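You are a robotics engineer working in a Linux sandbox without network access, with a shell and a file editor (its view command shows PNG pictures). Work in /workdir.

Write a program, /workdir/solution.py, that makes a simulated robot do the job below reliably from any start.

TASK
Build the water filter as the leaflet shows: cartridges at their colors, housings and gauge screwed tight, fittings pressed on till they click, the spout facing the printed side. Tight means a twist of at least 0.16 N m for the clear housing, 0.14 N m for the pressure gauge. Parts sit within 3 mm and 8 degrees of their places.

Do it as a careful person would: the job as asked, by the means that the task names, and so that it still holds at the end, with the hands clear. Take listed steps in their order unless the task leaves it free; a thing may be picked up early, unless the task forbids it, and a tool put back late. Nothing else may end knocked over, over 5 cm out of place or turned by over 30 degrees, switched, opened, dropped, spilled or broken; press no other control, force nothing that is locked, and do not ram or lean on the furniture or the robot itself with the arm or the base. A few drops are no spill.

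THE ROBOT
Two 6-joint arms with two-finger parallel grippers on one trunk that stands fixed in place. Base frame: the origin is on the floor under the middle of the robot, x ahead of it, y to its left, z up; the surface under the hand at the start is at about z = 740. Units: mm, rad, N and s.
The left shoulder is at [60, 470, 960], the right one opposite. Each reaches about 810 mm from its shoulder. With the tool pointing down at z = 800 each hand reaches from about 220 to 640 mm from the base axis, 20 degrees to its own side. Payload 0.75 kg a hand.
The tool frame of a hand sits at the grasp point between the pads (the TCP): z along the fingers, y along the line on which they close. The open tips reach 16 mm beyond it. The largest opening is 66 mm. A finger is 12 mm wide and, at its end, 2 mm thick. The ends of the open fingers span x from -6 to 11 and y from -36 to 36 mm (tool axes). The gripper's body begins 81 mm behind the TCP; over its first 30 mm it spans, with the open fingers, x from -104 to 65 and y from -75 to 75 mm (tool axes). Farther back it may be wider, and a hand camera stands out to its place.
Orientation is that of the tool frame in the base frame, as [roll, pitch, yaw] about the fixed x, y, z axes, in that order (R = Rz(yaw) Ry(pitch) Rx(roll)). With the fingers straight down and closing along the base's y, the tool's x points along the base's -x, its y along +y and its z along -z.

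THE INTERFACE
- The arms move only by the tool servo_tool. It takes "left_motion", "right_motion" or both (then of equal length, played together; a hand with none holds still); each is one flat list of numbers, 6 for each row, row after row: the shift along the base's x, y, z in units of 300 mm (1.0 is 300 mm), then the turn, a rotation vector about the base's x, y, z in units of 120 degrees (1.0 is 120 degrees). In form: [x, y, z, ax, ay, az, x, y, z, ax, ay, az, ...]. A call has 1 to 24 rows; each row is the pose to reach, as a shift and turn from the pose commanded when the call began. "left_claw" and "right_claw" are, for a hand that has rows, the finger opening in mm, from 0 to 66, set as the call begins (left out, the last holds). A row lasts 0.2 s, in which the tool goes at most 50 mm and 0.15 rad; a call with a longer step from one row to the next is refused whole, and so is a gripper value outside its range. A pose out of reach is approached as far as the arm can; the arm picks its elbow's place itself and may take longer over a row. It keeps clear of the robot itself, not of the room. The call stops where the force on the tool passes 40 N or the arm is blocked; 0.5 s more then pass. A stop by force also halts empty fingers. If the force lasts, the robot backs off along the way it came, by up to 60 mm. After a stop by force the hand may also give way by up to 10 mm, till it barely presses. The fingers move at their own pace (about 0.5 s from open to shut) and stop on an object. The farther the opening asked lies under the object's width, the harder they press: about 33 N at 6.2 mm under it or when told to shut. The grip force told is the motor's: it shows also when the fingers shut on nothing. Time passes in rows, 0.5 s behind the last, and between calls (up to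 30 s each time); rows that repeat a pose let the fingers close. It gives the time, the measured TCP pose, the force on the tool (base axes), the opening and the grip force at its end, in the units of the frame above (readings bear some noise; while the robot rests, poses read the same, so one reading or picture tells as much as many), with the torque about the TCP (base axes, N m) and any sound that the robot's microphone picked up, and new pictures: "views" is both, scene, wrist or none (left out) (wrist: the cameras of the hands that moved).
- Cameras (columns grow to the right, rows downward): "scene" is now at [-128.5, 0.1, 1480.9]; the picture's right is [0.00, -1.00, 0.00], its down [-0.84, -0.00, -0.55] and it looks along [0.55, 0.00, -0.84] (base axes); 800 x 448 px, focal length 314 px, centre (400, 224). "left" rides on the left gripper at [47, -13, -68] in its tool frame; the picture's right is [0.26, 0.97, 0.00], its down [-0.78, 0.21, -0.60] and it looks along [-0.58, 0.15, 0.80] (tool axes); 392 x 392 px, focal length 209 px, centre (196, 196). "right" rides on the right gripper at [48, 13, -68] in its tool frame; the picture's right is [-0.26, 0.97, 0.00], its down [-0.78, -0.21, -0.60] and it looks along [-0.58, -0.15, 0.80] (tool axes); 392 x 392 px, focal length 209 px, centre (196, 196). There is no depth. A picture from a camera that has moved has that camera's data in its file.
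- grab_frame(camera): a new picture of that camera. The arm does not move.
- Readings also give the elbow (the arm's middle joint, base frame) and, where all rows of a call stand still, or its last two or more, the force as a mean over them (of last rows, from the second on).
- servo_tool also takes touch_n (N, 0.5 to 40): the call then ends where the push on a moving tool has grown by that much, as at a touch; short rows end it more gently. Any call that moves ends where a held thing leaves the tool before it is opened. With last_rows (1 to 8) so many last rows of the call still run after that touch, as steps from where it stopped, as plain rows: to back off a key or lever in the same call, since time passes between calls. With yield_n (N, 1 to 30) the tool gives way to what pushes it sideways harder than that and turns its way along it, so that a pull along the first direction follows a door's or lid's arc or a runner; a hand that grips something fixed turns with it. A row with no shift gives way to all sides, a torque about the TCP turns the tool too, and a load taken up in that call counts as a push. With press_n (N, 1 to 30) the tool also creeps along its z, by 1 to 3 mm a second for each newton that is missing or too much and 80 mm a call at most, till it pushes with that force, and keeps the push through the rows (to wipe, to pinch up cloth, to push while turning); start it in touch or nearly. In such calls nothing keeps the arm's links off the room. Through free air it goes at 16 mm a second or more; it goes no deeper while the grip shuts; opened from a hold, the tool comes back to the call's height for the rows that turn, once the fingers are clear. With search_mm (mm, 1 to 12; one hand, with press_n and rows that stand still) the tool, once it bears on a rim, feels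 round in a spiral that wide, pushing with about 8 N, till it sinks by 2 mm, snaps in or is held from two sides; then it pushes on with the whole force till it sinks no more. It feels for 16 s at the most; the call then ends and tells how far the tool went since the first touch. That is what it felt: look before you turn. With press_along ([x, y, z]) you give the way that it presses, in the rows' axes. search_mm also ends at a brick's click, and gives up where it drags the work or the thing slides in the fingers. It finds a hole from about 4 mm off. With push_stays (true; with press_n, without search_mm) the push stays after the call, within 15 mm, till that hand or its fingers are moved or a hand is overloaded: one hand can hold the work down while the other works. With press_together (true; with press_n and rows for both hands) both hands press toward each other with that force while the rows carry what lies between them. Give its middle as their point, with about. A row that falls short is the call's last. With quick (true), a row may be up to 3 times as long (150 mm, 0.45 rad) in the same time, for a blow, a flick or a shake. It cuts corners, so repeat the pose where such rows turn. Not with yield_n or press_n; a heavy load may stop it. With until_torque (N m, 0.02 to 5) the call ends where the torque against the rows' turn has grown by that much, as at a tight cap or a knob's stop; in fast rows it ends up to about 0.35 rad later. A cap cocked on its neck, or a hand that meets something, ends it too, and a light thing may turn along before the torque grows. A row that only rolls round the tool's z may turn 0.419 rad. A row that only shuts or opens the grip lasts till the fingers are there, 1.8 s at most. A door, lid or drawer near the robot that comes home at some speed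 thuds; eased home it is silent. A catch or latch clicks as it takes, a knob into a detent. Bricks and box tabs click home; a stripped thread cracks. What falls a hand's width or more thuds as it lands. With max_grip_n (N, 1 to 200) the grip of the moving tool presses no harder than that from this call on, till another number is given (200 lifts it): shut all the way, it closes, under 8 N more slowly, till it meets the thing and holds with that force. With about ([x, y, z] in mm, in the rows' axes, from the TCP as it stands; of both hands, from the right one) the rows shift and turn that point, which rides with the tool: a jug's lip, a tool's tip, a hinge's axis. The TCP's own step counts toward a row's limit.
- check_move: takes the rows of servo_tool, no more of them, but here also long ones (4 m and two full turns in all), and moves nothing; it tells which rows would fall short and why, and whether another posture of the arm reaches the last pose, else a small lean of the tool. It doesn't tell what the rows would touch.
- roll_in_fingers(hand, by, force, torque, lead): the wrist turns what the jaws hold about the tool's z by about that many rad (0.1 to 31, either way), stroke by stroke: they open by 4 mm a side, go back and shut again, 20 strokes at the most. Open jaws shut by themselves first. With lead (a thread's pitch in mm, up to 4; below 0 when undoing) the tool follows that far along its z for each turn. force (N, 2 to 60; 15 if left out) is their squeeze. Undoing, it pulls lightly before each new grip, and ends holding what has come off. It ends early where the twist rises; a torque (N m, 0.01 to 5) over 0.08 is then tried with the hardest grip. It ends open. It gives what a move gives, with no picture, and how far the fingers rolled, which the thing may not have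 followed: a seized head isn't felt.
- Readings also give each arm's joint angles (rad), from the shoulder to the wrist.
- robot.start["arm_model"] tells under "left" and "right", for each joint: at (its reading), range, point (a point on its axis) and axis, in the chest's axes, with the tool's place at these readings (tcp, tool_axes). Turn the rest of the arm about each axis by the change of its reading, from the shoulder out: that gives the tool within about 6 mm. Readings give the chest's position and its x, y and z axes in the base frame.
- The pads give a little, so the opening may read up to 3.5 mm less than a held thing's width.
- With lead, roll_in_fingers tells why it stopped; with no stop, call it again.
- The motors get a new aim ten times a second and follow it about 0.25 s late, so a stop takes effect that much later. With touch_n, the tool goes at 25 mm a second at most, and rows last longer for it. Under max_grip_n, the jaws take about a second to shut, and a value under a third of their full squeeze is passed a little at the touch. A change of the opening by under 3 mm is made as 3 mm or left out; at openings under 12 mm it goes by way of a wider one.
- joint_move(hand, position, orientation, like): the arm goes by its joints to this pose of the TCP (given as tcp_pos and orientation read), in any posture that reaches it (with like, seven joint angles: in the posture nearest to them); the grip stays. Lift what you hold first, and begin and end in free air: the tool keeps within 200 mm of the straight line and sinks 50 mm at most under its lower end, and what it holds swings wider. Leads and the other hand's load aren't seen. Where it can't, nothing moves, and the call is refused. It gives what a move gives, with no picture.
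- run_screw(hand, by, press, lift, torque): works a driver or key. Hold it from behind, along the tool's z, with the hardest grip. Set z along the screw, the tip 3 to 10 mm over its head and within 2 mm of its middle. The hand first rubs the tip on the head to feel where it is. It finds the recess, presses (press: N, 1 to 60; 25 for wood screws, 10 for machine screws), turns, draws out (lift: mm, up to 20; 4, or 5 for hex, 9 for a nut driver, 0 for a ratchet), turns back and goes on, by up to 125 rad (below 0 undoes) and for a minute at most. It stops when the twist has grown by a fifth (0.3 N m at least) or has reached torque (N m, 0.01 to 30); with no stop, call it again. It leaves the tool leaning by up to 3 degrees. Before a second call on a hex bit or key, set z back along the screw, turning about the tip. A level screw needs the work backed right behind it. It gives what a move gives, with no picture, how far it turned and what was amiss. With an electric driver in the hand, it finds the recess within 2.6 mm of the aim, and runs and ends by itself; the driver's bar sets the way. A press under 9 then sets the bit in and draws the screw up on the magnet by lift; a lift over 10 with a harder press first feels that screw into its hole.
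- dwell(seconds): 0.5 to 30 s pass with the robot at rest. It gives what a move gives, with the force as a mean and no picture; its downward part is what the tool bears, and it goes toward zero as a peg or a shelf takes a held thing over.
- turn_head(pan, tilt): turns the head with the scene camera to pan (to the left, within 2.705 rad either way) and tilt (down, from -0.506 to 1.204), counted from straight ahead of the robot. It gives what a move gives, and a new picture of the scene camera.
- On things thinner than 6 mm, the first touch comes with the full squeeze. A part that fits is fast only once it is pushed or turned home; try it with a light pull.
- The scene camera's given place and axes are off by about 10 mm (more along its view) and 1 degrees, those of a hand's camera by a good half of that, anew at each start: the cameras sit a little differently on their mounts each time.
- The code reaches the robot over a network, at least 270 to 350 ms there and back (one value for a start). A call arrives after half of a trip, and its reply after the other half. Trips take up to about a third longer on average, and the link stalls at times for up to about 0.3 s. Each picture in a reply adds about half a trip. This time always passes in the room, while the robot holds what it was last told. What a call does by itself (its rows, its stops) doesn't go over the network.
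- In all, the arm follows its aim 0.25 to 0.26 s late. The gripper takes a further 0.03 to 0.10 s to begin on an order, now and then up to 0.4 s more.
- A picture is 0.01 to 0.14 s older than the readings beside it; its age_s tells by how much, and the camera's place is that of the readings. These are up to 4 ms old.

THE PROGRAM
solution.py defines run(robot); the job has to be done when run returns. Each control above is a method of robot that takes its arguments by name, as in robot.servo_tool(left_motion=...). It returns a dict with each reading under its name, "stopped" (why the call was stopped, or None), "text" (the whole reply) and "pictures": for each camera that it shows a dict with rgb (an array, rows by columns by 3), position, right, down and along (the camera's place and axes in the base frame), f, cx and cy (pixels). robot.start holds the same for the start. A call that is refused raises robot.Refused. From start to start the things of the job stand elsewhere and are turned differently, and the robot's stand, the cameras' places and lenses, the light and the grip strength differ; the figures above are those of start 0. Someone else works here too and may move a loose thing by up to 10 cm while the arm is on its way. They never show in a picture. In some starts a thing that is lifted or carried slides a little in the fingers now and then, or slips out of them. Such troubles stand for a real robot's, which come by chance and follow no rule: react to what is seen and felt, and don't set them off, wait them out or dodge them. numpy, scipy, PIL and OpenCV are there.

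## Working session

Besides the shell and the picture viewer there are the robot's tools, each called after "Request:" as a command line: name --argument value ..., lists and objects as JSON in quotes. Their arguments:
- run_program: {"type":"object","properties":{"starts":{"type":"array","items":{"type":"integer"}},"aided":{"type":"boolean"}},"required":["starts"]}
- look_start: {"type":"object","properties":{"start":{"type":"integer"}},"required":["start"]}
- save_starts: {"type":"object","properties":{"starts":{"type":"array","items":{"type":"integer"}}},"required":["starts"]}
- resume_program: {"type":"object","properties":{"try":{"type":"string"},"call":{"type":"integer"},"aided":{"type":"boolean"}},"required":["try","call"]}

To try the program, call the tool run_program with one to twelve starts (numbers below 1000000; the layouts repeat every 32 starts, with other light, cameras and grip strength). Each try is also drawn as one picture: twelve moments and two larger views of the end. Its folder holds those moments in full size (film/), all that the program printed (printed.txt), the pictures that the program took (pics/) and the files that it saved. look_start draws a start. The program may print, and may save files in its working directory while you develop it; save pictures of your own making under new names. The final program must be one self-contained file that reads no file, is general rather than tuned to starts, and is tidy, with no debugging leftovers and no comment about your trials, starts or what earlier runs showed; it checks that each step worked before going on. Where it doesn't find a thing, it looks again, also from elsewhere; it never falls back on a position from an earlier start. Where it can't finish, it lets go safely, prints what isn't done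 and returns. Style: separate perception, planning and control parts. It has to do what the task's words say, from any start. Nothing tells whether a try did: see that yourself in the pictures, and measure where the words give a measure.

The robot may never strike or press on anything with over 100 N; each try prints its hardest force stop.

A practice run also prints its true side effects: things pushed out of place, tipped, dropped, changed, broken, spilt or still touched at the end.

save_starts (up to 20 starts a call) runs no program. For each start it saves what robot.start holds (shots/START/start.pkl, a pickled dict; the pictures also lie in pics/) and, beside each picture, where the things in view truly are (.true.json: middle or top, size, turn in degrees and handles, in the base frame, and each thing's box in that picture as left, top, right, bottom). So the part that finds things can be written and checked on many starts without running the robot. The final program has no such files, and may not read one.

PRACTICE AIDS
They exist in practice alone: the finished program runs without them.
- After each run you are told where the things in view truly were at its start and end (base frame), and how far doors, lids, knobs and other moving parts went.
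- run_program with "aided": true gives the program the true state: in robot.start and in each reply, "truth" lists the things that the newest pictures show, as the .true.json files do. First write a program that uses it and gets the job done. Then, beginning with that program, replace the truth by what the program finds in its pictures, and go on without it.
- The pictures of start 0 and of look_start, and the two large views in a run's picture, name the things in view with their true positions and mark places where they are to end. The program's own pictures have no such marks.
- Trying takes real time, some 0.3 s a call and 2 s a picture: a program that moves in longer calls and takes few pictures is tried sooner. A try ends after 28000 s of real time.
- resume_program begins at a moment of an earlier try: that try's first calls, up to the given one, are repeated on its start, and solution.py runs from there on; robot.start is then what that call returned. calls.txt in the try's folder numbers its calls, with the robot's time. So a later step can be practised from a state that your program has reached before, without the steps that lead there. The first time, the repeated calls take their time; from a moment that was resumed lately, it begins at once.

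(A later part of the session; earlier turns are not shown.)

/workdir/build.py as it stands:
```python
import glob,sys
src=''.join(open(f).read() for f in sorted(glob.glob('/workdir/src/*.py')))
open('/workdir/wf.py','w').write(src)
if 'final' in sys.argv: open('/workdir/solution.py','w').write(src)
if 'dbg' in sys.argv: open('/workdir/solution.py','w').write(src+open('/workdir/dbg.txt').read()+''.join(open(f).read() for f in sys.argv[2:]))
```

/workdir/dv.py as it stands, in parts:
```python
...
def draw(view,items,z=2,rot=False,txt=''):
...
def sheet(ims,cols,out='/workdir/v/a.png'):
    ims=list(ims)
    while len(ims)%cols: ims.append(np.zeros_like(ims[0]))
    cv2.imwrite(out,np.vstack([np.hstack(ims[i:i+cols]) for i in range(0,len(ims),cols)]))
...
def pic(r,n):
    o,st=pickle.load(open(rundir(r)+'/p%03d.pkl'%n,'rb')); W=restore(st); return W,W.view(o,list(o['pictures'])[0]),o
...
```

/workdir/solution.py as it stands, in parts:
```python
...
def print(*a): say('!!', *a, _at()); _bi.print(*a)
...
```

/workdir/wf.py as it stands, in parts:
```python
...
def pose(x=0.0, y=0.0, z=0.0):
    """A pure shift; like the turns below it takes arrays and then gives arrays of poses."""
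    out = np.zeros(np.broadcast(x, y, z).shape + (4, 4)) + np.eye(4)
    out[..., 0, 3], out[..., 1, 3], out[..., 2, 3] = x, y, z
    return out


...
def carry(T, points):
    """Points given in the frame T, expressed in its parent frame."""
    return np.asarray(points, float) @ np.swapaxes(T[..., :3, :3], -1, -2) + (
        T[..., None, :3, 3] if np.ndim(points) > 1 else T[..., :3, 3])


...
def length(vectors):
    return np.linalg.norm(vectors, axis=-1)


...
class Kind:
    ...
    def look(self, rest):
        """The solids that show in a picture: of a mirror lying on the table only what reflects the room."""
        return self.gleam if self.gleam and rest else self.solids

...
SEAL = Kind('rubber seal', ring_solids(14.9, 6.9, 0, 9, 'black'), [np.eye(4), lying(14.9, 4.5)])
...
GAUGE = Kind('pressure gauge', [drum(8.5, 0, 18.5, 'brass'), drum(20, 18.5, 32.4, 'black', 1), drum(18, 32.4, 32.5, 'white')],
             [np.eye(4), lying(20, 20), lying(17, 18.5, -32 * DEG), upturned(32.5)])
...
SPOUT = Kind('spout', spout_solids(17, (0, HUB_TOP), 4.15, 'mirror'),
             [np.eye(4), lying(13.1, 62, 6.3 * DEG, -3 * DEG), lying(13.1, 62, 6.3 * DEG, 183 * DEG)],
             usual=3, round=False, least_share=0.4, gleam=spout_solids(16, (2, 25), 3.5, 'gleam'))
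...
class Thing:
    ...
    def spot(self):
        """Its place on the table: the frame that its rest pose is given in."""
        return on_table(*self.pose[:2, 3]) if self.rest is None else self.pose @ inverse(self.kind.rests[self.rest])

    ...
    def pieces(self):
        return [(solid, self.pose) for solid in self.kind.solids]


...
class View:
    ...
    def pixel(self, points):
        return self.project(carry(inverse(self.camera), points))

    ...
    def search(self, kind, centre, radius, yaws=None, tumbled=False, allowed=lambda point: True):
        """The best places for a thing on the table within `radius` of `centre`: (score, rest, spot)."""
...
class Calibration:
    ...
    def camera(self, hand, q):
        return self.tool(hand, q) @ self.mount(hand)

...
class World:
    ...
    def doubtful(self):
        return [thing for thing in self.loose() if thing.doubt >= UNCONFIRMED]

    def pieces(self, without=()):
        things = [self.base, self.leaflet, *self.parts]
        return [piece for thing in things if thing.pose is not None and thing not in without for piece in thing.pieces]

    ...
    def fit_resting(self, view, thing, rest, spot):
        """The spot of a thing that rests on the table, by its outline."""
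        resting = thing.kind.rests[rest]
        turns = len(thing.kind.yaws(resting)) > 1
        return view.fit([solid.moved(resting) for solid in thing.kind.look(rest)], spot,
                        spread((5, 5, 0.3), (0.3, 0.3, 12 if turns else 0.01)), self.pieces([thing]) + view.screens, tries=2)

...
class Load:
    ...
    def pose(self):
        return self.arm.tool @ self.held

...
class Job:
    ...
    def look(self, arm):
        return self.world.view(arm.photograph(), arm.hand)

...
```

Request:
run_program --starts '[18,20,22,24,25,26,29,30,31,23,9,19]' --aided true

```text
start 18: the program ran to its end; ended at 802 s after 328 calls; force stops 0; side effects: none; picture: runs/037_start18/film.png
truly, at the start (base frame, mm): filter base middle [403.0, 4.0, 775.0], turned -123.0 degrees; rubber seal middle [206.0, 203.0, 744.0], turned -3.0 degrees; white cartridge middle [338.0, 284.0, 785.0], turned 60.0 degrees; blue centering cap middle [214.0, -25.0, 748.0], turned 171.0 degrees; rubber seal middle [257.0, 261.0, 744.0], turned 36.0 degrees; black cartridge middle [632.0, 289.0, 785.0], turned -89.0 degrees; blue centering cap middle [425.0, 334.0, 748.0], turned -12.0 degrees; rubber seal middle [239.0, 341.0, 744.0], turned 107.0 degrees; orange cartridge middle [456.0, 213.0, 785.0], turned -163.0 degrees; blue centering cap middle [319.0, 410.0, 748.0], turned -113.0 degrees; inlet elbow middle [217.0, -197.0, 749.0], turned 145.0 degrees; red port cap middle [242.0, -323.0, 749.0], turned 11.0 degrees; green flow knob middle [387.0, -233.0, 751.0], turned -61.0 degrees; pressure gauge middle [316.0, -249.0, 756.0], turned -32.0 degrees; clear housing middle [534.0, -264.0, 768.0], turned -90.0 degrees; clear housing middle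 [460.0, -316.0, 805.0], turned -87.0 degrees
truly, at the end (base frame, mm): filter base middle [403.0, 4.0, 775.0], turned -123.0 degrees; rubber seal middle [206.0, 203.0, 744.0], turned -3.0 degrees; white cartridge middle [338.0, 284.0, 785.0], turned 60.0 degrees; blue centering cap middle [214.0, -25.0, 748.0], turned 171.0 degrees; rubber seal middle [257.0, 261.0, 744.0], turned 36.0 degrees; black cartridge middle [632.0, 289.0, 785.0], turned -89.0 degrees; blue centering cap middle [415.0, 332.0, 748.0], turned -12.0 degrees; rubber seal middle [466.0, 130.0, 770.0], turned 137.0 degrees; orange cartridge middle [538.0, 207.0, 760.0], turned -93.0 degrees; blue centering cap middle [318.0, 410.0, 748.0], turned -113.0 degrees; inlet elbow middle [217.0, -197.0, 749.0], turned 145.0 degrees; green flow knob middle [387.0, -235.0, 751.0], turned -60.0 degrees; pressure gauge middle [314.0, -251.0, 756.0], turned -32.0 degrees; clear housing middle [531.0, -89.0, 769.0], turned 151.0 degrees; clear housing middle [420.0, -371.0, 769.0], turned 67.0 degrees; clear housing middle [567.0, -433.0, 768.0], turned 49.0 degrees

start 20: the program ran to its end; ended at 816 s after 337 calls; force stops 0; side effects: none; picture: runs/037_start20/film.png
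truly, at the start (base frame, mm): filter base middle [455.0, 50.0, 775.0], turned -90.0 degrees; rubber seal middle [291.0, 412.0, 744.0], turned -119.0 degrees; white cartridge middle [407.0, 356.0, 785.0], turned -68.0 degrees; blue centering cap middle [551.0, 248.0, 748.0], turned 78.0 degrees; rubber seal middle [569.0, 114.0, 744.0], turned 118.0 degrees; black cartridge middle [641.0, 279.0, 785.0], turned 76.0 degrees; blue centering cap middle [420.0, 498.0, 748.0], turned -168.0 degrees; rubber seal middle [336.0, 121.0, 744.0], turned -102.0 degrees; orange cartridge middle [433.0, 259.0, 785.0], turned -7.0 degrees; blue centering cap middle [284.0, 194.0, 748.0], turned -119.0 degrees; inlet elbow middle [330.0, 43.0, 749.0], turned -47.0 degrees; red port cap middle [248.0, -313.0, 749.0], turned 57.0 degrees; green flow knob middle [330.0, -91.0, 751.0], turned 150.0 degrees; pressure gauge middle [302.0, -252.0, 756.0], turned -123.0 degrees; clear housing middle [667.0, -263.0, 768.0], turned 171.0 degrees; clear housing middle [488.0, -167.0, 805.0], turned -125.0 degrees
truly, at the end (base frame, mm):

start 22: the program ran to its end; ended at 815 s after 339 calls; force stops 0; side effects: none; picture: runs/037_start22/film.png
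truly, at the start (base frame, mm): filter base middle [462.0, 1.0, 775.0], turned -91.0 degrees; rubber seal middle [271.0, 50.0, 744.0], turned -179.0 degrees; white cartridge middle [415.0, 279.0, 785.0], turned 134.0 degrees; blue centering cap middle [467.0, 464.0, 748.0], turned 158.0 degrees; rubber seal middle [335.0, 107.0, 744.0], turned -79.0 degrees; black cartridge middle [532.0, 353.0, 785.0], turned 24.0 degrees; blue centering cap middle [294.0, 175.0, 748.0], turned 91.0 degrees; rubber seal middle [258.0, 240.0, 744.0], turned -37.0 degrees; orange cartridge middle [375.0, 207.0, 785.0], turned 28.0 degrees; blue centering cap middle [516.0, 279.0, 748.0], turned 151.0 degrees; inlet elbow middle [415.0, -440.0, 749.0], turned 50.0 degrees; red port cap middle [340.0, -309.0, 749.0], turned 107.0 degrees; green flow knob middle [323.0, -108.0, 751.0], turned -123.0 degrees; pressure gauge middle [454.0, -288.0, 756.0], turned 52.0 degrees; clear housing middle [599.0, -219.0, 768.0], turned 168.0 degrees; clear housing middle [638.0, -353.0, 768.0], turned 148.0 degrees
truly, at the end (base frame, mm): filter base middle [462.0, 1.0, 775.0], turned -91.0 degrees; rubber seal middle [271.0, 50.0, 744.0], turned -179.0 degrees; white cartridge middle [268.0, 211.0, 759.0], turned -79.0 degrees; blue centering cap middle [530.0, 206.0, 748.0], turned 125.0 degrees; rubber seal middle [408.0, 84.0, 770.0], turned -16.0 degrees; black cartridge middle [532.0, 353.0, 785.0], turned 24.0 degrees; blue centering cap middle [301.0, 154.0, 748.0], turned 86.0 degrees; rubber seal middle [258.0, 241.0, 744.0], turned -37.0 degrees; orange cartridge middle [305.0, 276.0, 760.0], turned 45.0 degrees; blue centering cap middle [495.0, 139.0, 774.0], turned 81.0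 degrees; inlet elbow middle [371.0, -486.0, 749.0], turned -131.0 degrees; red port cap middle [341.0, -308.0, 749.0], turned 107.0 degrees; green flow knob middle [333.0, -102.0, 756.0], turned -36.0 degrees; pressure gauge middle [455.0, -289.0, 756.0], turned 52.0 degrees; clear housing middle [599.0, -211.0, 769.0], turned 79.0 degrees; clear housing middle [638.0, -353.0, 768.0], turned 148.0 degrees

start 24: the program ran to its end; ended at 751 s after 313 calls; force stops 0; side effects: none; picture: runs/037_start24/film.png
truly, at the start (base frame, mm): filter base middle [378.0, 1.0, 775.0], turned 143.0 degrees; rubber seal middle [324.0, 274.0, 744.0], turned -154.0 degrees; white cartridge middle [665.0, 283.0, 785.0], turned 177.0 degrees; blue centering cap middle [595.0, -65.0, 748.0], turned 99.0 degrees; rubber seal middle [315.0, 196.0, 744.0], turned -123.0 degrees; black cartridge middle [486.0, 367.0, 785.0], turned 119.0 degrees; blue centering cap middle [283.0, 339.0, 748.0], turned -13.0 degrees; rubber seal middle [615.0, 498.0, 744.0], turned -75.0 degrees; orange cartridge middle [396.0, 280.0, 785.0], turned 111.0 degrees; blue centering cap middle [330.0, 450.0, 748.0], turned -23.0 degrees; inlet elbow middle [386.0, -216.0, 749.0], turned 172.0 degrees; red port cap middle [290.0, -335.0, 749.0], turned 175.0 degrees; green flow knob middle [464.0, -447.0, 751.0], turned -102.0 degrees; pressure gauge middle [439.0, -322.0, 756.0], turned 104.0 degrees; clear housing middle [520.0, -211.0, 768.0], turned -164.0 degrees; clear housing middle [562.0, -303.0, 768.0], turned 164.0 degrees
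truly, at the end (base frame, mm): filter base middle [378.0, 1.0, 775.0], turned 143.0 degrees; rubber seal middle [321.0, 278.0, 744.0], turned -152.0 degrees; white cartridge middle [665.0, 283.0, 785.0], turned 177.0 degrees; blue centering cap middle [622.0, -106.0, 748.0], turned 72.0 degrees; rubber seal middle [314.0, 192.0, 744.0], turned -122.0 degrees; black cartridge middle [421.0, 512.0, 760.0], turned -82.0 degrees; blue centering cap middle [283.0, 339.0, 748.0], turned -13.0 degrees; rubber seal middle [676.0, 481.0, 744.0], turned -73.0 degrees; orange cartridge middle [334.0, 248.0, 760.0], turned 128.0 degrees; blue centering cap middle [330.0, 450.0, 748.0], turned -23.0 degrees; inlet elbow middle [393.0, -213.0, 749.0], turned 174.0 degrees; red port cap middle [290.0, -334.0, 749.0], turned 176.0 degrees; green flow knob middle [537.0, -165.0, 756.0], turned 102.0 degrees; pressure gauge middle [439.0, -322.0, 756.0], turned 104.0 degrees; clear housing middle [525.0, -229.0, 769.0], turned -73.0 degrees; clear housing middle [556.0, -322.0, 769.0], turned -106.0 degrees

start 25: the program ran to its end; ended at 756 s after 324 calls; force stops 0; side effects: none; picture: runs/037_start25/film.png
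truly, at the start (base frame, mm): filter base middle [378.0, 88.0, 775.0], turned -28.0 degrees; rubber seal middle [448.0, 262.0, 744.0], turned 35.0 degrees; white cartridge middle [434.0, 363.0, 785.0], turned 43.0 degrees; blue centering cap middle [309.0, 267.0, 748.0], turned -113.0 degrees; rubber seal middle [360.0, 516.0, 744.0], turned 79.0 degrees; black cartridge middle [569.0, 390.0, 785.0], turned 132.0 degrees; blue centering cap middle [352.0, 445.0, 748.0], turned -159.0 degrees; rubber seal middle [300.0, 344.0, 744.0], turned 74.0 degrees; orange cartridge middle [512.0, 277.0, 785.0], turned -146.0 degrees; blue centering cap middle [627.0, 476.0, 748.0], turned -94.0 degrees; inlet elbow middle [446.0, -116.0, 749.0], turned -60.0 degrees; red port cap middle [292.0, -74.0, 749.0], turned 158.0 degrees; green flow knob middle [349.0, -150.0, 751.0], turned -164.0 degrees; pressure gauge middle [480.0, -253.0, 756.0], turned -112.0 degrees; clear housing middle [652.0, -178.0, 768.0], turned -4.0 degrees; clear housing middle [663.0, -307.0, 768.0], turned 137.0 degrees
truly, at the end (base frame, mm): filter base middle [378.0, 88.0, 775.0], turned -28.0 degrees; rubber seal middle [449.0, 262.0, 744.0], turned 36.0 degrees; white cartridge middle [418.0, 211.0, 760.0], turned 144.0 degrees; blue centering cap middle [306.0, 267.0, 748.0], turned -113.0 degrees; rubber seal middle [362.0, 516.0, 744.0], turned 79.0 degrees; black cartridge middle [472.0, 185.0, 760.0], turned 153.0 degrees; blue centering cap middle [352.0, 445.0, 748.0], turned -159.0 degrees; rubber seal middle [300.0, 344.0, 744.0], turned 74.0 degrees; orange cartridge middle [512.0, 277.0, 785.0], turned -146.0 degrees; blue centering cap middle [352.0, 264.0, 748.0], turned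 -102.0 degrees; inlet elbow middle [450.0, -113.0, 749.0], turned -80.0 degrees; red port cap middle [316.0, -36.0, 750.0], turned 129.0 degrees; green flow knob middle [422.0, -195.0, 751.0], turned -163.0 degrees; pressure gauge middle [478.0, -252.0, 756.0], turned -111.0 degrees; clear housing middle [652.0, -178.0, 768.0], turned -4.0 degrees; clear housing middle [668.0, -312.0, 769.0], turned 49.0 degrees

start 26: the program ran to its end; ended at 846 s after 345 calls; force stops 0; side effects: none; picture: runs/037_start26/film.png
truly, at the start (base frame, mm): filter base middle [540.0, -39.0, 775.0], turned 97.0 degrees; rubber seal middle [314.0, 323.0, 744.0], turned -40.0 degrees; white cartridge middle [636.0, 181.0, 785.0], turned -160.0 degrees; blue centering cap middle [427.0, 195.0, 748.0], turned 141.0 degrees; rubber seal middle [578.0, 265.0, 744.0], turned -153.0 degrees; black cartridge middle [504.0, 356.0, 785.0], turned 125.0 degrees; blue centering cap middle [281.0, -34.0, 748.0], turned 40.0 degrees; rubber seal middle [409.0, -43.0, 744.0], turned 110.0 degrees; orange cartridge middle [564.0, 204.0, 785.0], turned -17.0 degrees; blue centering cap middle [423.0, 281.0, 748.0], turned 41.0 degrees; inlet elbow middle [396.0, -182.0, 749.0], turned 11.0 degrees; red port cap middle [635.0, -384.0, 749.0], turned 89.0 degrees; green flow knob middle [298.0, -282.0, 751.0], turned -29.0 degrees; pressure gauge middle [473.0, -417.0, 756.0], turned -102.0 degrees; clear housing middle [473.0, -274.0, 768.0], turned 177.0 degrees; clear housing middle [640.0, -303.0, 805.0], turned -82.0 degrees
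truly, at the end (base frame, mm):

start 29: the program ran to its end; ended at 828 s after 329 calls; force stops 0; side effects: none; picture: runs/037_start29/film.png
truly, at the start (base frame, mm): filter base middle [496.0, 24.0, 775.0], turned 107.0 degrees; rubber seal middle [236.0, 290.0, 744.0], turned -5.0 degrees; white cartridge middle [654.0, 239.0, 785.0], turned 87.0 degrees; blue centering cap middle [317.0, 20.0, 748.0], turned -5.0 degrees; rubber seal middle [440.0, 242.0, 744.0], turned 11.0 degrees; black cartridge middle [503.0, 416.0, 785.0], turned -80.0 degrees; blue centering cap middle [291.0, 88.0, 748.0], turned 0.0 degrees; rubber seal middle [379.0, 287.0, 744.0], turned 36.0 degrees; orange cartridge middle [528.0, 237.0, 785.0], turned -114.0 degrees; blue centering cap middle [302.0, 189.0, 748.0], turned -76.0 degrees; inlet elbow middle [430.0, -206.0, 749.0], turned -31.0 degrees; red port cap middle [345.0, -129.0, 749.0], turned -66.0 degrees; green flow knob middle [363.0, -325.0, 751.0], turned -116.0 degrees; pressure gauge middle [303.0, -255.0, 756.0], turned 113.0 degrees; clear housing middle [542.0, -217.0, 768.0], turned 58.0 degrees; clear housing middle [593.0, -369.0, 768.0], turned -87.0 degrees
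truly, at the end (base frame, mm): filter base middle [496.0, 24.0, 775.0], turned 107.0 degrees; rubber seal middle [236.0, 290.0, 744.0], turned -5.0 degrees; white cartridge middle [654.0, 239.0, 785.0], turned 87.0 degrees; blue centering cap middle [360.0, 17.0, 748.0], turned -5.0 degrees; rubber seal middle [460.0, 156.0, 770.0], turned -17.0 degrees; black cartridge middle [503.0, 416.0, 785.0], turned -80.0 degrees; blue centering cap middle [332.0, 65.0, 748.0], turned -7.0 degrees; rubber seal middle [379.0, 286.0, 744.0], turned 36.0 degrees; orange cartridge middle [484.0, 290.0, 760.0], turned -163.0 degrees; blue centering cap middle [302.0, 189.0, 748.0], turned -76.0 degrees; inlet elbow middle [430.0, -206.0, 749.0], turned -31.0 degrees; red port cap middle [346.0, -129.0, 749.0], turned -66.0 degrees; green flow knob middle [363.0, -325.0, 751.0], turned -116.0 degrees; pressure gauge middle [303.0, -255.0, 756.0], turned 113.0 degrees; clear housing middle [542.0, -217.0, 768.0], turned 58.0 degrees; clear housing middle [593.0, -369.0, 768.0], turned -87.0 degrees

start 30: the program ran to its end; ended at 777 s after 333 calls; force stops 0; side effects: none; picture: runs/037_start30/film.png
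truly, at the start (base frame, mm): filter base middle [542.0, -45.0, 775.0], turned -92.0 degrees; rubber seal middle [309.0, 210.0, 744.0], turned 24.0 degrees; white cartridge middle [555.0, 203.0, 785.0], turned -13.0 degrees; blue centering cap middle [382.0, -53.0, 748.0], turned -167.0 degrees; rubber seal middle [647.0, 424.0, 744.0], turned 64.0 degrees; black cartridge middle [623.0, 279.0, 785.0], turned -8.0 degrees; blue centering cap middle [518.0, 301.0, 748.0], turned 105.0 degrees; rubber seal middle [659.0, 203.0, 744.0], turned 47.0 degrees; orange cartridge middle [403.0, 118.0, 785.0], turned 171.0 degrees; blue centering cap middle [372.0, 285.0, 748.0], turned -135.0 degrees; inlet elbow middle [429.0, -155.0, 749.0], turned -133.0 degrees; red port cap middle [305.0, -82.0, 749.0], turned -140.0 degrees; green flow knob middle [320.0, -376.0, 751.0], turned 61.0 degrees; pressure gauge middle [321.0, -285.0, 756.0], turned 92.0 degrees; clear housing middle [506.0, -282.0, 768.0], turned 97.0 degrees; clear housing middle [504.0, -417.0, 768.0], turned 13.0 degrees
truly, at the end (base frame, mm): filter base middle [542.0, -45.0, 775.0], turned -92.0 degrees; rubber seal middle [309.0, 210.0, 744.0], turned 24.0 degrees; white cartridge middle [346.0, 120.0, 759.0], turned -128.0 degrees; blue centering cap middle [380.0, -54.0, 748.0], turned -167.0 degrees; rubber seal middle [619.0, 437.0, 744.0], turned 66.0 degrees; black cartridge middle [538.0, 259.0, 760.0], turned -88.0 degrees; blue centering cap middle [494.0, 352.0, 748.0], turned 99.0 degrees; rubber seal middle [659.0, 203.0, 744.0], turned 47.0 degrees; orange cartridge middle [389.0, 57.0, 759.0], turned 88.0 degrees; blue centering cap middle [372.0, 284.0, 748.0], turned -134.0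 degrees; inlet elbow middle [430.0, -154.0, 749.0], turned -134.0 degrees; red port cap middle [304.0, -79.0, 749.0], turned -140.0 degrees; green flow knob middle [321.0, -375.0, 751.0], turned 61.0 degrees; pressure gauge middle [516.0, -82.0, 786.0], turned 9.0 degrees; clear housing middle [506.0, -282.0, 768.0], turned 97.0 degrees; clear housing middle [504.0, -417.0, 768.0], turned 13.0 degrees

start 31: the program ran to its end; ended at 808 s after 330 calls; force stops 0; side effects: none; picture: runs/037_start31/film.png
truly, at the start (base frame, mm): filter base middle [472.0, 178.0, 775.0], turned -96.0 degrees; rubber seal middle [501.0, 537.0, 744.0], turned -122.0 degrees; white cartridge middle [608.0, 432.0, 785.0], turned -149.0 degrees; blue centering cap middle [327.0, 341.0, 748.0], turned 131.0 degrees; rubber seal middle [281.0, 205.0, 744.0], turned 74.0 degrees; black cartridge middle [305.0, 508.0, 785.0], turned 108.0 degrees; blue centering cap middle [279.0, 589.0, 748.0], turned 135.0 degrees; rubber seal middle [478.0, 481.0, 744.0], turned -27.0 degrees; orange cartridge middle [499.0, 399.0, 785.0], turned -5.0 degrees; blue centering cap middle [239.0, 350.0, 748.0], turned 103.0 degrees; inlet elbow middle [336.0, 38.0, 749.0], turned 107.0 degrees; red port cap middle [365.0, -145.0, 749.0], turned 24.0 degrees; green flow knob middle [390.0, -88.0, 751.0], turned 144.0 degrees; pressure gauge middle [307.0, -94.0, 756.0], turned -38.0 degrees; clear housing middle [524.0, -23.0, 768.0], turned 143.0 degrees; clear housing middle [580.0, -168.0, 768.0], turned -14.0 degrees
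truly, at the end (base frame, mm): filter base middle [472.0, 178.0, 775.0], turned -96.0 degrees; rubber seal middle [501.0, 537.0, 744.0], turned -123.0 degrees; white cartridge middle [608.0, 432.0, 785.0], turned -149.0 degrees; blue centering cap middle [352.0, 298.0, 748.0], turned 130.0 degrees; rubber seal middle [281.0, 205.0, 744.0], turned 74.0 degrees; black cartridge middle [428.0, 530.0, 760.0], turned 100.0 degrees; blue centering cap middle [279.0, 589.0, 748.0], turned 135.0 degrees; rubber seal middle [478.0, 481.0, 744.0], turned -27.0 degrees; orange cartridge middle [499.0, 399.0, 785.0], turned -5.0 degrees; blue centering cap middle [231.0, 355.0, 748.0], turned 103.0 degrees; inlet elbow middle [318.0, 99.0, 749.0], turned -73.0 degrees; red port cap middle [381.0, -163.0, 749.0], turned 39.0 degrees; green flow knob middle [469.0, -16.0, 751.0], turned -42.0 degrees; pressure gauge middle [354.0, -148.0, 756.0], turned 77.0 degrees; clear housing middle [535.0, -37.0, 769.0], turned 143.0 degrees; clear housing middle [587.0, -143.0, 769.0], turned 76.0 degrees

start 23: the program ran to its end; ended at 676 s after 280 calls; force stops 0; side effects: none; picture: runs/037_start23/film.png
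truly, at the start (base frame, mm): filter base middle [596.0, -73.0, 775.0], turned 110.0 degrees; rubber seal middle [394.0, -130.0, 744.0], turned -85.0 degrees; white cartridge middle [588.0, 249.0, 785.0], turned -102.0 degrees; blue centering cap middle [508.0, 198.0, 748.0], turned 117.0 degrees; rubber seal middle [731.0, 343.0, 744.0], turned 131.0 degrees; black cartridge middle [594.0, 374.0, 785.0], turned 87.0 degrees; blue centering cap middle [425.0, 122.0, 748.0], turned 115.0 degrees; rubber seal middle [380.0, 199.0, 744.0], turned 135.0 degrees; orange cartridge middle [682.0, 225.0, 785.0], turned 122.0 degrees; blue centering cap middle [486.0, 389.0, 748.0], turned 176.0 degrees; inlet elbow middle [653.0, -462.0, 749.0], turned -110.0 degrees; red port cap middle [374.0, -273.0, 749.0], turned 165.0 degrees; green flow knob middle [406.0, -14.0, 751.0], turned -162.0 degrees; pressure gauge middle [437.0, -240.0, 756.0], turned 94.0 degrees; clear housing middle [644.0, -285.0, 768.0], turned 163.0 degrees; clear housing middle [581.0, -379.0, 768.0], turned 10.0 degrees
truly, at the end (base frame, mm): filter base middle [596.0, -73.0, 775.0], turned 110.0 degrees; rubber seal middle [394.0, -130.0, 744.0], turned -85.0 degrees; white cartridge middle [588.0, 250.0, 785.0], turned -103.0 degrees; blue centering cap middle [508.0, 198.0, 748.0], turned 117.0 degrees; rubber seal middle [731.0, 343.0, 744.0], turned 131.0 degrees; black cartridge middle [594.0, 374.0, 785.0], turned 87.0 degrees; blue centering cap middle [426.0, 122.0, 748.0], turned 115.0 degrees; rubber seal middle [380.0, 199.0, 744.0], turned 135.0 degrees; orange cartridge middle [678.0, 183.0, 760.0], turned 144.0 degrees; blue centering cap middle [487.0, 388.0, 748.0],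 turned 177.0 degrees; inlet elbow middle [653.0, -462.0, 749.0], turned -110.0 degrees; red port cap middle [374.0, -272.0, 749.0], turned 165.0 degrees; green flow knob middle [406.0, -14.0, 751.0], turned -162.0 degrees; pressure gauge middle [435.0, -240.0, 756.0], turned 94.0 degrees; clear housing middle [644.0, -285.0, 768.0], turned 163.0 degrees; clear housing middle [581.0, -379.0, 768.0], turned 10.0 degrees

start 9: the program ran to its end; ended at 694 s after 296 calls; force stops 0; side effects: none; picture: runs/037_start9/film.png
truly, at the start (base frame, mm): filter base middle [502.0, -12.0, 775.0], turned -176.0 degrees; rubber seal middle [534.0, 296.0, 744.0], turned -33.0 degrees; white cartridge middle [458.0, 320.0, 785.0], turned -48.0 degrees; blue centering cap middle [651.0, 146.0, 748.0], turned -126.0 degrees; rubber seal middle [380.0, 410.0, 744.0], turned 7.0 degrees; black cartridge middle [676.0, 314.0, 785.0], turned -109.0 degrees; blue centering cap middle [753.0, 391.0, 748.0], turned 50.0 degrees; rubber seal middle [643.0, 402.0, 744.0], turned -138.0 degrees; orange cartridge middle [521.0, 171.0, 785.0], turned -18.0 degrees; blue centering cap middle [426.0, 153.0, 748.0], turned 59.0 degrees; inlet elbow middle [690.0, -185.0, 749.0], turned 83.0 degrees; red port cap middle [464.0, -318.0, 749.0], turned 10.0 degrees; green flow knob middle [429.0, -149.0, 751.0], turned 135.0 degrees; pressure gauge middle [408.0, -284.0, 756.0], turned -50.0 degrees; clear housing middle [556.0, -214.0, 768.0], turned 24.0 degrees; clear housing middle [574.0, -311.0, 768.0], turned 3.0 degrees
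truly, at the end (base frame, mm): filter base middle [502.0, -12.0, 775.0], turned -176.0 degrees; rubber seal middle [541.0, 295.0, 744.0], turned -29.0 degrees; white cartridge middle [542.0, 302.0, 768.0], turned -100.0 degrees; blue centering cap middle [658.0, 169.0, 748.0], turned -139.0 degrees; rubber seal middle [382.0, 411.0, 744.0], turned 7.0 degrees; black cartridge middle [602.0, 232.0, 760.0], turned -57.0 degrees; blue centering cap middle [637.0, 142.0, 749.0], turned -36.0 degrees; rubber seal middle [643.0, 402.0, 744.0], turned -138.0 degrees; orange cartridge middle [521.0, 171.0, 785.0], turned -18.0 degrees; blue centering cap middle [463.0, 46.0, 774.0], turned 75.0 degrees; inlet elbow middle [690.0, -185.0, 749.0], turned 83.0 degrees; red port cap middle [474.0, -268.0, 750.0], turned 39.0 degrees; green flow knob middle [488.0, -109.0, 756.0], turned 30.0 degrees; pressure gauge middle [407.0, -283.0, 756.0], turned -50.0 degrees; clear housing middle [565.0, -234.0, 769.0], turned -66.0 degrees; clear housing middle [576.0, -337.0, 769.0], turned -87.0 degrees

start 19: the program ran to its end; ended at 638 s after 272 calls; force stops 0; side effects: none; picture: runs/037_start19/film.png
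truly, at the start (base frame, mm): filter base middle [448.0, 115.0, 775.0], turned -92.0 degrees; rubber seal middle [540.0, 345.0, 744.0], turned 87.0 degrees; white cartridge middle [460.0, 394.0, 785.0], turned 26.0 degrees; blue centering cap middle [262.0, 336.0, 748.0], turned 27.0 degrees; rubber seal middle [273.0, 552.0, 744.0], turned 108.0 degrees; black cartridge middle [551.0, 492.0, 785.0], turned -56.0 degrees; blue centering cap middle [586.0, 74.0, 748.0], turned -146.0 degrees; rubber seal middle [306.0, 96.0, 744.0], turned 176.0 degrees; orange cartridge middle [356.0, 317.0, 785.0], turned -54.0 degrees; blue centering cap middle [435.0, 472.0, 748.0], turned 99.0 degrees; inlet elbow middle [705.0, -182.0, 749.0], turned 147.0 degrees; red port cap middle [290.0, 152.0, 749.0], turned -42.0 degrees; green flow knob middle [270.0, -15.0, 751.0], turned 97.0 degrees; pressure gauge middle [274.0, -217.0, 756.0], turned -38.0 degrees; clear housing middle [400.0, -132.0, 768.0], turned -51.0 degrees; clear housing middle [561.0, -166.0, 768.0], turned 108.0 degrees
truly, at the end (base frame, mm): filter base middle [448.0, 115.0, 775.0], turned -92.0 degrees; rubber seal middle [540.0, 345.0, 744.0], turned 87.0 degrees; white cartridge middle [460.0, 394.0, 785.0], turned 26.0 degrees; blue centering cap middle [263.0, 334.0, 748.0], turned 26.0 degrees; black cartridge middle [490.0, 510.0, 760.0], turned -107.0 degrees; blue centering cap middle [586.0, 74.0, 748.0], turned -146.0 degrees; rubber seal middle [306.0, 97.0, 744.0], turned 176.0 degrees; orange cartridge middle [356.0, 317.0, 785.0], turned -54.0 degrees; inlet elbow middle [705.0, -182.0, 749.0], turned 147.0 degrees; red port cap middle [294.0, 150.0, 749.0], turned -41.0 degrees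; green flow knob middle [250.0, 70.0, 751.0], turned 93.0 degrees; pressure gauge middle [273.0, -219.0, 756.0], turned -38.0 degrees; clear housing middle [393.0, -127.0, 769.0], turned 32.0 degrees; clear housing middle [561.0, -166.0, 768.0], turned 108.0 degrees; clear housing middle [484.0, -356.0, 769.0], turned 0.0 degrees; chrome spout middle [383.0, -412.0, 752.0], turned -124.0 degrees
```

```bash
cd /workdir
grep -h -E "STOCK|Trace|mishap|Mishap|no move" runs/037_start*/t.txt | cut -c1-170; grep -H DROP runs/037_start*/t.txt | sed 's#runs/037_start##; s#/t.txt:DROP##; s/from \[[^]]*\] to//; s/\.0//g' | sort -k2,3 | cut -c1-110
```

```text
STOCK missing [] [('clear housing', 'notruth'), ('spout', 'notruth')]
no move inlet elbow
mishap the rubber seal is not where it was
STOCK missing [] [('clear housing', 'notruth'), ('spout', 'notruth')]
mishap the green flow knob is not where it was
no move inlet elbow
mishap stopped in row 7 (left hand): the held thing left the tool; the commanded pose is now the measured one
STOCK missing [] [('clear housing', 'notruth'), ('spout', 'notruth')]
STOCK missing [] [('clear housing', 'notruth'), ('spout', 'notruth')]
mishap stopped in row 6 (right hand): the held thing left the tool; the commanded pose is now the measured one
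STOCK missing [] [('clear housing', 'notruth'), ('spout', 'notruth')]
no move green flow knob
no move inlet elbow
no move clear housing
mishap stopped in row 6 (right hand): the held thing left the tool; the commanded pose is now the measured one
no move clear housing
STOCK missing ['pressure gauge'] [('clear housing', 'notruth'), ('spout', 'notruth')]
mishap the fingers missed the blue cap
mishap the rubber seal is not where it was
mishap the orange cartridge is not where it was
STOCK missing [] [('clear housing', 'notruth'), ('spout', 'notruth')]
mishap the green flow knob is not where it was
mishap stopped in row 5 (right hand): the held thing left the tool; the commanded pose is now the measured one
STOCK missing ['pressure gauge'] [('clear housing', 'notruth'), ('spout', 'notruth')]
no move inlet elbow
STOCK missing ['pressure gauge', 'rubber seal'] [('clear housing', 'notruth'), ('spout', 'notruth')]
no move inlet elbow
STOCK missing [] [('clear housing', 'notruth'), ('spout', 'notruth')]
no move clear housing
STOCK missing [] [('clear housing', 'notruth'), ('spout', 'notruth')]
STOCK missing [] [('clear housing', 'notruth'), ('spout', 'notruth')]
mishap the fingers missed the blue cap
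no move inlet elbow
no move clear housing
24 black cartridge 5 p65-66  ([421, 512, 760], 90, -82) gap 387 found True 1
25 black cartridge 5 p53-55  ([472, 185, 760], 90, 153) gap 59 found False 0
26 black cartridge 5 p82-84  ([504, 356, 785], 0, 125) gap 251 found False 0
30 black cartridge 5 p77-79  ([538, 259, 760], 90, -88) gap 153 found True 1
31 black cartridge 5 p58-60  ([428, 530, 760], 90, 100) gap 197 found True 1
9 black cartridge 5 p54-56  ([602, 232, 760], 90, -57) gap 165 found True 1
18 blue cap 6 p55-56  ([318, 410, 748], 0, -113) gap 272 found True 2
18 blue cap 7 p49-50  ([415, 332, 748], 0, -12) gap 170 found True 2
19 blue cap 6 p49-51  ([263, 334, 748], 0, 26) gap 133 found True 2
19 blue cap 7 p37-39  ([435, 473, 748], 0, 99) gap 200 found True 2
20 blue cap 6 p58-60  ([394, 150, 779], 12, -124) gap -3 found True 0
20 blue cap 7 p42-43  ([418, 501, 748], 0, -168) gap 301 found True 0
22 blue cap 6 p76-78  ([495, 139, 774], 0, 80) gap -5 found True 0
22 blue cap 7 p57-58  ([304, 165, 748], 0, 85) gap 100 found True 2
22 blue cap 8 p40-41  ([530, 206, 748], 0, 125) gap 63 found True 2
23 blue cap 7 p42-44  ([426, 122, 748], 0, 115) gap 96 found True 2
23 blue cap 8 p53-55  ([487, 388, 748], 0, 177) gap 321 found True 2
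24 blue cap 8 p60-61  ([622, -106, 748], 0, 72) gap 105 found True 2
25 blue cap 7 p48-49  ([306, 266, 748], 0, -114) gap 53 found True 0
25 blue cap 8 p33-34  ([422, 186, 748], 0, -135) gap 36 found True 0
26 blue cap 6 p44-45  ([295, -112, 748], 0, 40) gap 184 found True 2
26 blue cap 8 p54-56  ([435, 209, 748], 0, 141) gap 114 found True 2
29 blue cap 6 p45-47  ([360, 17, 748], 0, -5) gap 69 found True 2
29 blue cap 7 p56-58  ([332, 65, 748], 0, -7) gap 81 found True 2
30 blue cap 6 p40-41  ([380, -54, 748], 0, -167) gap 97 found True 0
30 blue cap 8 p55-56  ([372, 284, 748], 0, -134) gap 208 found True 2
31 blue cap 6 p53-54  ([231, 355, 748], 0, 103) gap 194 found True 0
31 blue cap 7 p38-39  ([352, 298, 748], 0, 130) gap 68 found True 2
9 blue cap 7 p48-50  ([463, 46, 774], 0, 75) gap -12 found True 1
9 blue cap 8 p71-72  ([637, 142, 749], 177, -36) gap 73 found True 0
18 clear housing 3 p66-67  ([519, -140, 769], 90, -116) gap 102 found True 1
18 clear housing 4 p76-77  ([531, -89, 769], 90, 151) gap 85 found True 1
19 clear housing 3 p58-59  None gap 243 found True 1
19 clear housing 4 p68-70  ([393, -127, 769], 90, 32) gap 100 found True 1
20 clear housing 4 p70-72  ([488, -167, 805], 0, -125) gap 67 found True 0
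24 clear housing 3 p70-72  ([525, -229, 769], 90, -73) gap 106 found True 1
25 clear housing 2 p75-77  ([668, -312, 769], 90, 49) gap 328 found True 1
25 clear housing 3 p59-60  None gap 352 found True 1
26 clear housing 2 p66-68  ([641, -303, 805], 0, -82) gap 120 found True 0
29 clear housing 4 p68-69  None gap 400 found True 1
31 clear housing 2 p75-77  ([535, -37, 769], 90, 143) gap 58 found True 1
31 clear housing 3 p64-66  ([587, -143, 769], 90, 76) gap 174 found True 1
18 green flow knob 10 p39-40  ([387, -235, 751], 0, -60) gap 72 found True 0
20 green flow knob 10 p30-32  ([339, -98, 751], 0, 149) gap 51 found True 0
22 green flow knob 10 p28-30  ([333, -102, 756], 90, -36) gap 60 found True 1
24 green flow knob 10 p41-43  ([537, -165, 756], 90, 102) gap 74 found True 1
26 green flow knob 10 p38-40  ([304, -214, 756], 87, -108) gap 188 found True 1
29 green flow knob 10 p39-41  ([363, -325, 751], 0, -116) gap 221 found True 0
30 green flow knob 10 p29-30  ([321, -375, 751], 0, 61) gap 237 found True 0
31 green flow knob 10 p28-29  ([469, -16, 751], 0, -42) gap 42 found True 0
9 green flow knob 10 p28-30  ([488, -109, 756], 87, 30) gap 32 found True 1
20 inlet elbow 13 p47-48  ([342, 65, 749], 91, -55) gap 49 found True 2
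22 inlet elbow 13 p45-47  ([371, -486, 749], 91, -131) gap 335 found True 1
24 inlet elbow 13 p50-51  ([393, -213, 749], 91, 174) gap 91 found True 2
25 inlet elbow 13 p38-39  ([450, -113, 749], 91, -80) gap 79 found True 2
30 inlet elbow 13 p45-46  ([430, -154, 749], 91, -134) gap 43 found True 2
31 inlet elbow 13 p43-44  ([318, 99, 749], 91, -73) gap 80 found True 1
18 orange cartridge 0 p60-62  ([538, 207, 760], 90, -93) gap 95 found True 1
20 orange cartridge 0 p64-66  ([434, 259, 785], 0, -6) gap 59 found True 0
22 orange cartridge 0 p62-64  ([305, 276, 760], 90, 45) gap 161 found True 1
23 orange cartridge 0 p68-70  ([678, 183, 760], 90, 144) gap 113 found True 1
26 orange cartridge 0 p60-62  ([485, 246, 760], 90, 62) gap 144 found True 1
29 orange cartridge 0 p62-64  ([484, 290, 760], 90, -163) gap 107 found True 1
30 orange cartridge 0 p71-73  ([389, 57, 760], 90, 88) gap 92 found True 1
18 pressure gauge 9 p44-45  ([314, -251, 756], 0, -32) gap 112 found True 0
19 pressure gauge 9 p31-33  ([273, -219, 756], 0, -38) gap 218 found False 0
20 pressure gauge 9 p36-38  ([249, -187, 756], 180, -133) gap 166 found True 3
22 pressure gauge 9 p34-36  ([455, -289, 756], 0, 52) gap 134 found True 0
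23 pressure gauge 9 p36-38  ([435, -240, 756], 0, 94) gap 145 found True 0
30 pressure gauge 9 p34-36  ([516, -82, 786], 93, 9) gap -40 found False 0
31 pressure gauge 9 p33-34  ([354, -148, 756], 180, 77) gap 187 found True 3
9 pressure gauge 9 p34-36  ([407, -283, 756], 0, -50) gap 200 found True 0
18 red port cap 11 p34-35  ([169, -372, 750], 180, -136) gap 292 found False 0
19 red port cap 11 p24-26  ([294, 150, 749], 0, -41) gap 85 found True 0
20 red port cap 11 p24-26  ([420, -51, 776], 90, -124) gap -30 found False 0
22 red port cap 11 p22-24  ([341, -308, 749], 0, 107) gap 164 found True 2
23 red port cap 11 p31-32  ([374, -272, 749], 0, 165) gap 213 found True 0
24 red port cap 11 p36-37  ([290, -334, 749], 0, 176) gap 250 found True 0
25 red port cap 11 p24-25  ([316, -36, 750], 88, 129) gap 74 found True 1
26 red port cap 11 p33-34  ([629, -381, 749], 0, 88) gap 196 found True 0
29 red port cap 11 p33-35  ([346, -129, 749], 0, -66) gap 126 found True 2
30 red port cap 11 p24-25  ([304, -79, 749], 0, -140) gap 172 found True 0
31 red port cap 11 p23-24  ([365, -147, 749], 0, 23) gap 184 found True 0
9 red port cap 11 p23-24  ([474, -268, 750], 88, 39) gap 189 found True 1
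18 rubber seal 15 p81-83  ([466, 130, 770], 0, 137) gap -9 found False 0
19 rubber seal 14 p43-45  ([306, 97, 744], 0, 176) gap 72 found True 0
20 rubber seal 14 p81-82  ([474, 215, 744], 180, 171) gap 15 found True 0
20 rubber seal 15 p52-54  ([392, 119, 770], 0, -70) gap -1 found True 0
22 rubber seal 16 p51-53  ([408, 84, 770], 0, -16) gap -8 found False 0
23 rubber seal 15 p48-49  ([394, -130, 744], 0, -85) gap 145 found True 0
24 rubber seal 14 p55-56  ([314, 197, 744], 0, -123) gap 55 found True 0
25 rubber seal 14 p43-44  ([362, 516, 744], 0, 79) gap 308 found True 0
26 rubber seal 14 p77-78  ([360, 255, 744], 180, 117) gap 184 found True 0
26 rubber seal 15 p49-50  ([408, -43, 744], 0, 110) gap 63 found True 0
29 rubber seal 15 p51-52  ([379, 286, 744], 0, 36) gap 134 found True 0
29 rubber seal 16 p78-80  ([460, 156, 770], 0, -17) gap -14 found False 0
30 rubber seal 15 p50-51  ([619, 437, 744], 180, 66) gap 334 found True 0
31 rubber seal 15 p48-49  ([501, 537, 744], 0, -123) gap 211 found True 0
9 rubber seal 14 p43-44  ([382, 411, 744], 0, 7) gap 358 found True 0
18 spout 12 p71-72  ([395, -505, 752], 96, 4) gap 343 found True 1
19 spout 12 p63-64  None gap 304 found False 0
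20 spout 12 p76-77  None gap 396 found True 1
22 spout 12 p71-72  None gap -10 found True 1
24 spout 12 p76-77  None gap 289 found False 0
25 spout 12 p64-65  None gap 403 found True 1
26 spout 12 p72-73  None gap 199 found True 0
29 spout 12 p73-74  None gap 351 found True 2
30 spout 12 p66-67  None gap 305 found False 0
31 spout 12 p70-71  None gap 339 found True 1
9 spout 12 p60-61  None gap 432 found True 1
22 white cartridge 1 p82-84  ([268, 211, 759], 90, -79) gap 148 found True 1
23 white cartridge 1 p59-61  ([588, 250, 785], 0, -103) gap 160 found True 0
25 white cartridge 1 p69-71  ([418, 211, 760], 90, 144) gap 56 found True 1
30 white cartridge 1 p60-62  ([472, 268, 760], 90, 53) gap 160 found True 1
9 white cartridge 1 p65-67  ([542, 302, 768], 90, -100) gap 239 found True 1
```

```bash
cd /workdir && grep -l "STOCK missing \['" runs/037*/t.txt; for s in 24 26 29; do sed -n '1,/STOCK/p' runs/037_start$s/t.txt | grep -E "gauge|FAIL|STEP" | cut -c1-170; echo; done; for s in 18 19 20 22 23 25 30 31 9; do sed -n '1,/STOCK/p' runs/037_start$s/t.txt | grep -E "FAIL|STEP" | cut -c1-170; done
```

```text
runs/037_start24/t.txt
runs/037_start26/t.txt
runs/037_start29/t.txt
    refine p21 pressure gauge r25 FAIL share 0.47 n21 [ 440.6 -326.1] rest 0 est-true [-1.2 -1.1  0.2] tilt 0/0
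    discover p21 [('pressure gauge', None), ('rubber seal', None)]
    discover p24 [('pressure gauge', None), ('rubber seal', [621.0, 494.0])]
    discover p26 [('pressure gauge', None)]
    discover p27 [('pressure gauge', None)]
    discover p28 [('pressure gauge', None)]
    discover p29 [('pressure gauge', None)]
    discover p30 [('pressure gauge', None)]
    discover p31 [('pressure gauge', None)]
    discover p32 [('pressure gauge', None)]
STEP inlet elbow    [93 p32 390s]
STOCK missing ['pressure gauge'] [('clear housing', 'notruth'), ('spout', 'notruth')]

    refine p18 pressure gauge r25 FAIL share 0.53 n24 [ 472.9 -419. ] rest 0 est-true [-1.   2.6  0.2] tilt 0/0
    discover p18 [('pressure gauge', None)]
    discover p22 [('pressure gauge', None)]
    discover p23 [('pressure gauge', None)]
    discover p24 [('pressure gauge', None)]
    discover p25 [('pressure gauge', None)]
    discover p26 [('pressure gauge', None)]
    discover p27 [('pressure gauge', None)]
    discover p28 [('pressure gauge', None)]
    discover p29 [('pressure gauge', None)]
STEP inlet elbow    [88 p29 400s]
STOCK missing ['pressure gauge'] [('clear housing', 'notruth'), ('spout', 'notruth')]

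    refine p17 pressure gauge r25 FAIL share 0.49 n22 [ 307.7 -252.4] rest 0 est-true [-0.1  0.7  0.2] tilt 0/0
    discover p17 [('pressure gauge', None)]
    refine p20 rubber seal r25 FAIL share 0.46 n19 [240.3 291.5] rest 0 est-true [-0.5 -0.4  0.5] tilt 0/0
    discover p20 [('pressure gauge', None), ('rubber seal', None)]
    discover p21 [('pressure gauge', None), ('rubber seal', [455.0, 183.0])]
    refine p22 rubber seal r25 FAIL share 0.11 n4 [455.4 183. ] rest 0 notruth
    discover p23 [('pressure gauge', None), ('rubber seal', None)]
    discover p24 [('pressure gauge', None), ('rubber seal', None)]
    discover p25 [('pressure gauge', None), ('rubber seal', None)]
    discover p26 [('pressure gauge', None), ('rubber seal', None)]
    discover p27 [('pressure gauge', None), ('rubber seal', None)]
    discover p28 [('pressure gauge', None), ('rubber seal', None)]
    discover p29 [('pressure gauge', None), ('rubber seal', None)]
STEP inlet elbow    [85 p29 378s]
STOCK missing ['pressure gauge', 'rubber seal'] [('clear housing', 'notruth'), ('spout', 'notruth')]

STEP inlet elbow    [85 p30 429s]
    refine p17 spout r25 FAIL share 0.49 n50 [ 370.1 -382.6] rest 1 notruth
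STEP inlet elbow    [58 p20 305s]
STEP inlet elbow    [58 p20 323s]
STEP inlet elbow    [53 p18 316s]
    refine p23 inlet elbow r25 FAIL share 0.18 n6 [298.   -1.4] rest 0 notruth
    refine p25 inlet elbow r25 FAIL share 0.03 n1 [299.7 250.5] rest 0 notruth
STEP inlet elbow    [82 p27 409s]
STEP inlet elbow    [58 p20 279s]
STEP inlet elbow    [62 p20 342s]
STEP inlet elbow    [56 p19 315s]
STEP inlet elbow    [54 p19 336s]
```

```bash
cd /workdir && cat >> dv.py <<'E'
def crop(v,items,centre,half=40,z=5,txt=''):
    im=draw(v,items,z); p=((v.pixel(np.asarray(centre,float))+.5)*z).astype(int); h=half*z
    im=cv2.copyMakeBorder(im,h,h,h,h,0); p=p.clip(0,np.array(im.shape[1::-1])-2*h)
    c=im[p[1]:p[1]+2*h,p[0]:p[0]+2*h].copy()
    if v.size[0]<500: c=c[::-1,::-1].copy()
    cv2.putText(c,txt,(2,12),0,.42,(0,255,255)); return c
def truths(o,kind): return [t for t in o['truth'] if t['name']=={'blue cap':'blue centering cap','spout':'chrome spout'}.get(kind.name,kind.name)]
E
cat > t49.py <<'E'
from dv import *
ims=[]
for r,n,K in (('24',21,GAUGE),('26',18,GAUGE),('29',17,GAUGE),('29',20,SEAL),('20',17,SPOUT)):
    W,v,o=pic('037_start'+r,n); t=W.doubtful()[0]
    f=W.fit_resting(v,t,t.rest,v.search(K,t.spot[:2,3],25)[0][2]); R=K.rests[t.rest]
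    c=carry(f.pose@R,(0,0,K.height/2)); print(r,f.share,f.points,length(v.camera[:3,3]-c),v.search(K,t.spot[:2,3],25)[0][0],v.wood)
    ims+=[crop(v,[],c,30,5,r),crop(v,[(K.look(t.rest),f.pose@R,W.pieces([t])+v.screens)],c,30,5)]
sheet(ims[::2]+ims[1::2],5)
E
python3 t49.py
```

```text
24 0.4666666666666667 21 318.38473319957546 0.7359501719474792 [ 4.34  0.56 -0.  ]
26 0.5111111111111111 23 324.09870909246547 0.7078568339347839 [4.32 0.55 0.01]
29 0.4888888888888889 22 320.90508560105286 0.7722930908203125 [4.42 0.57 0.01]
29 0.4634146341463415 19 300.64549889230904 0.39433759450912476 [4.32 0.61 0.03]
20 0.12030075187969924 16 288.0745615826148 0.31467142701148987 [ 4.34  0.65 -0.  ]
```

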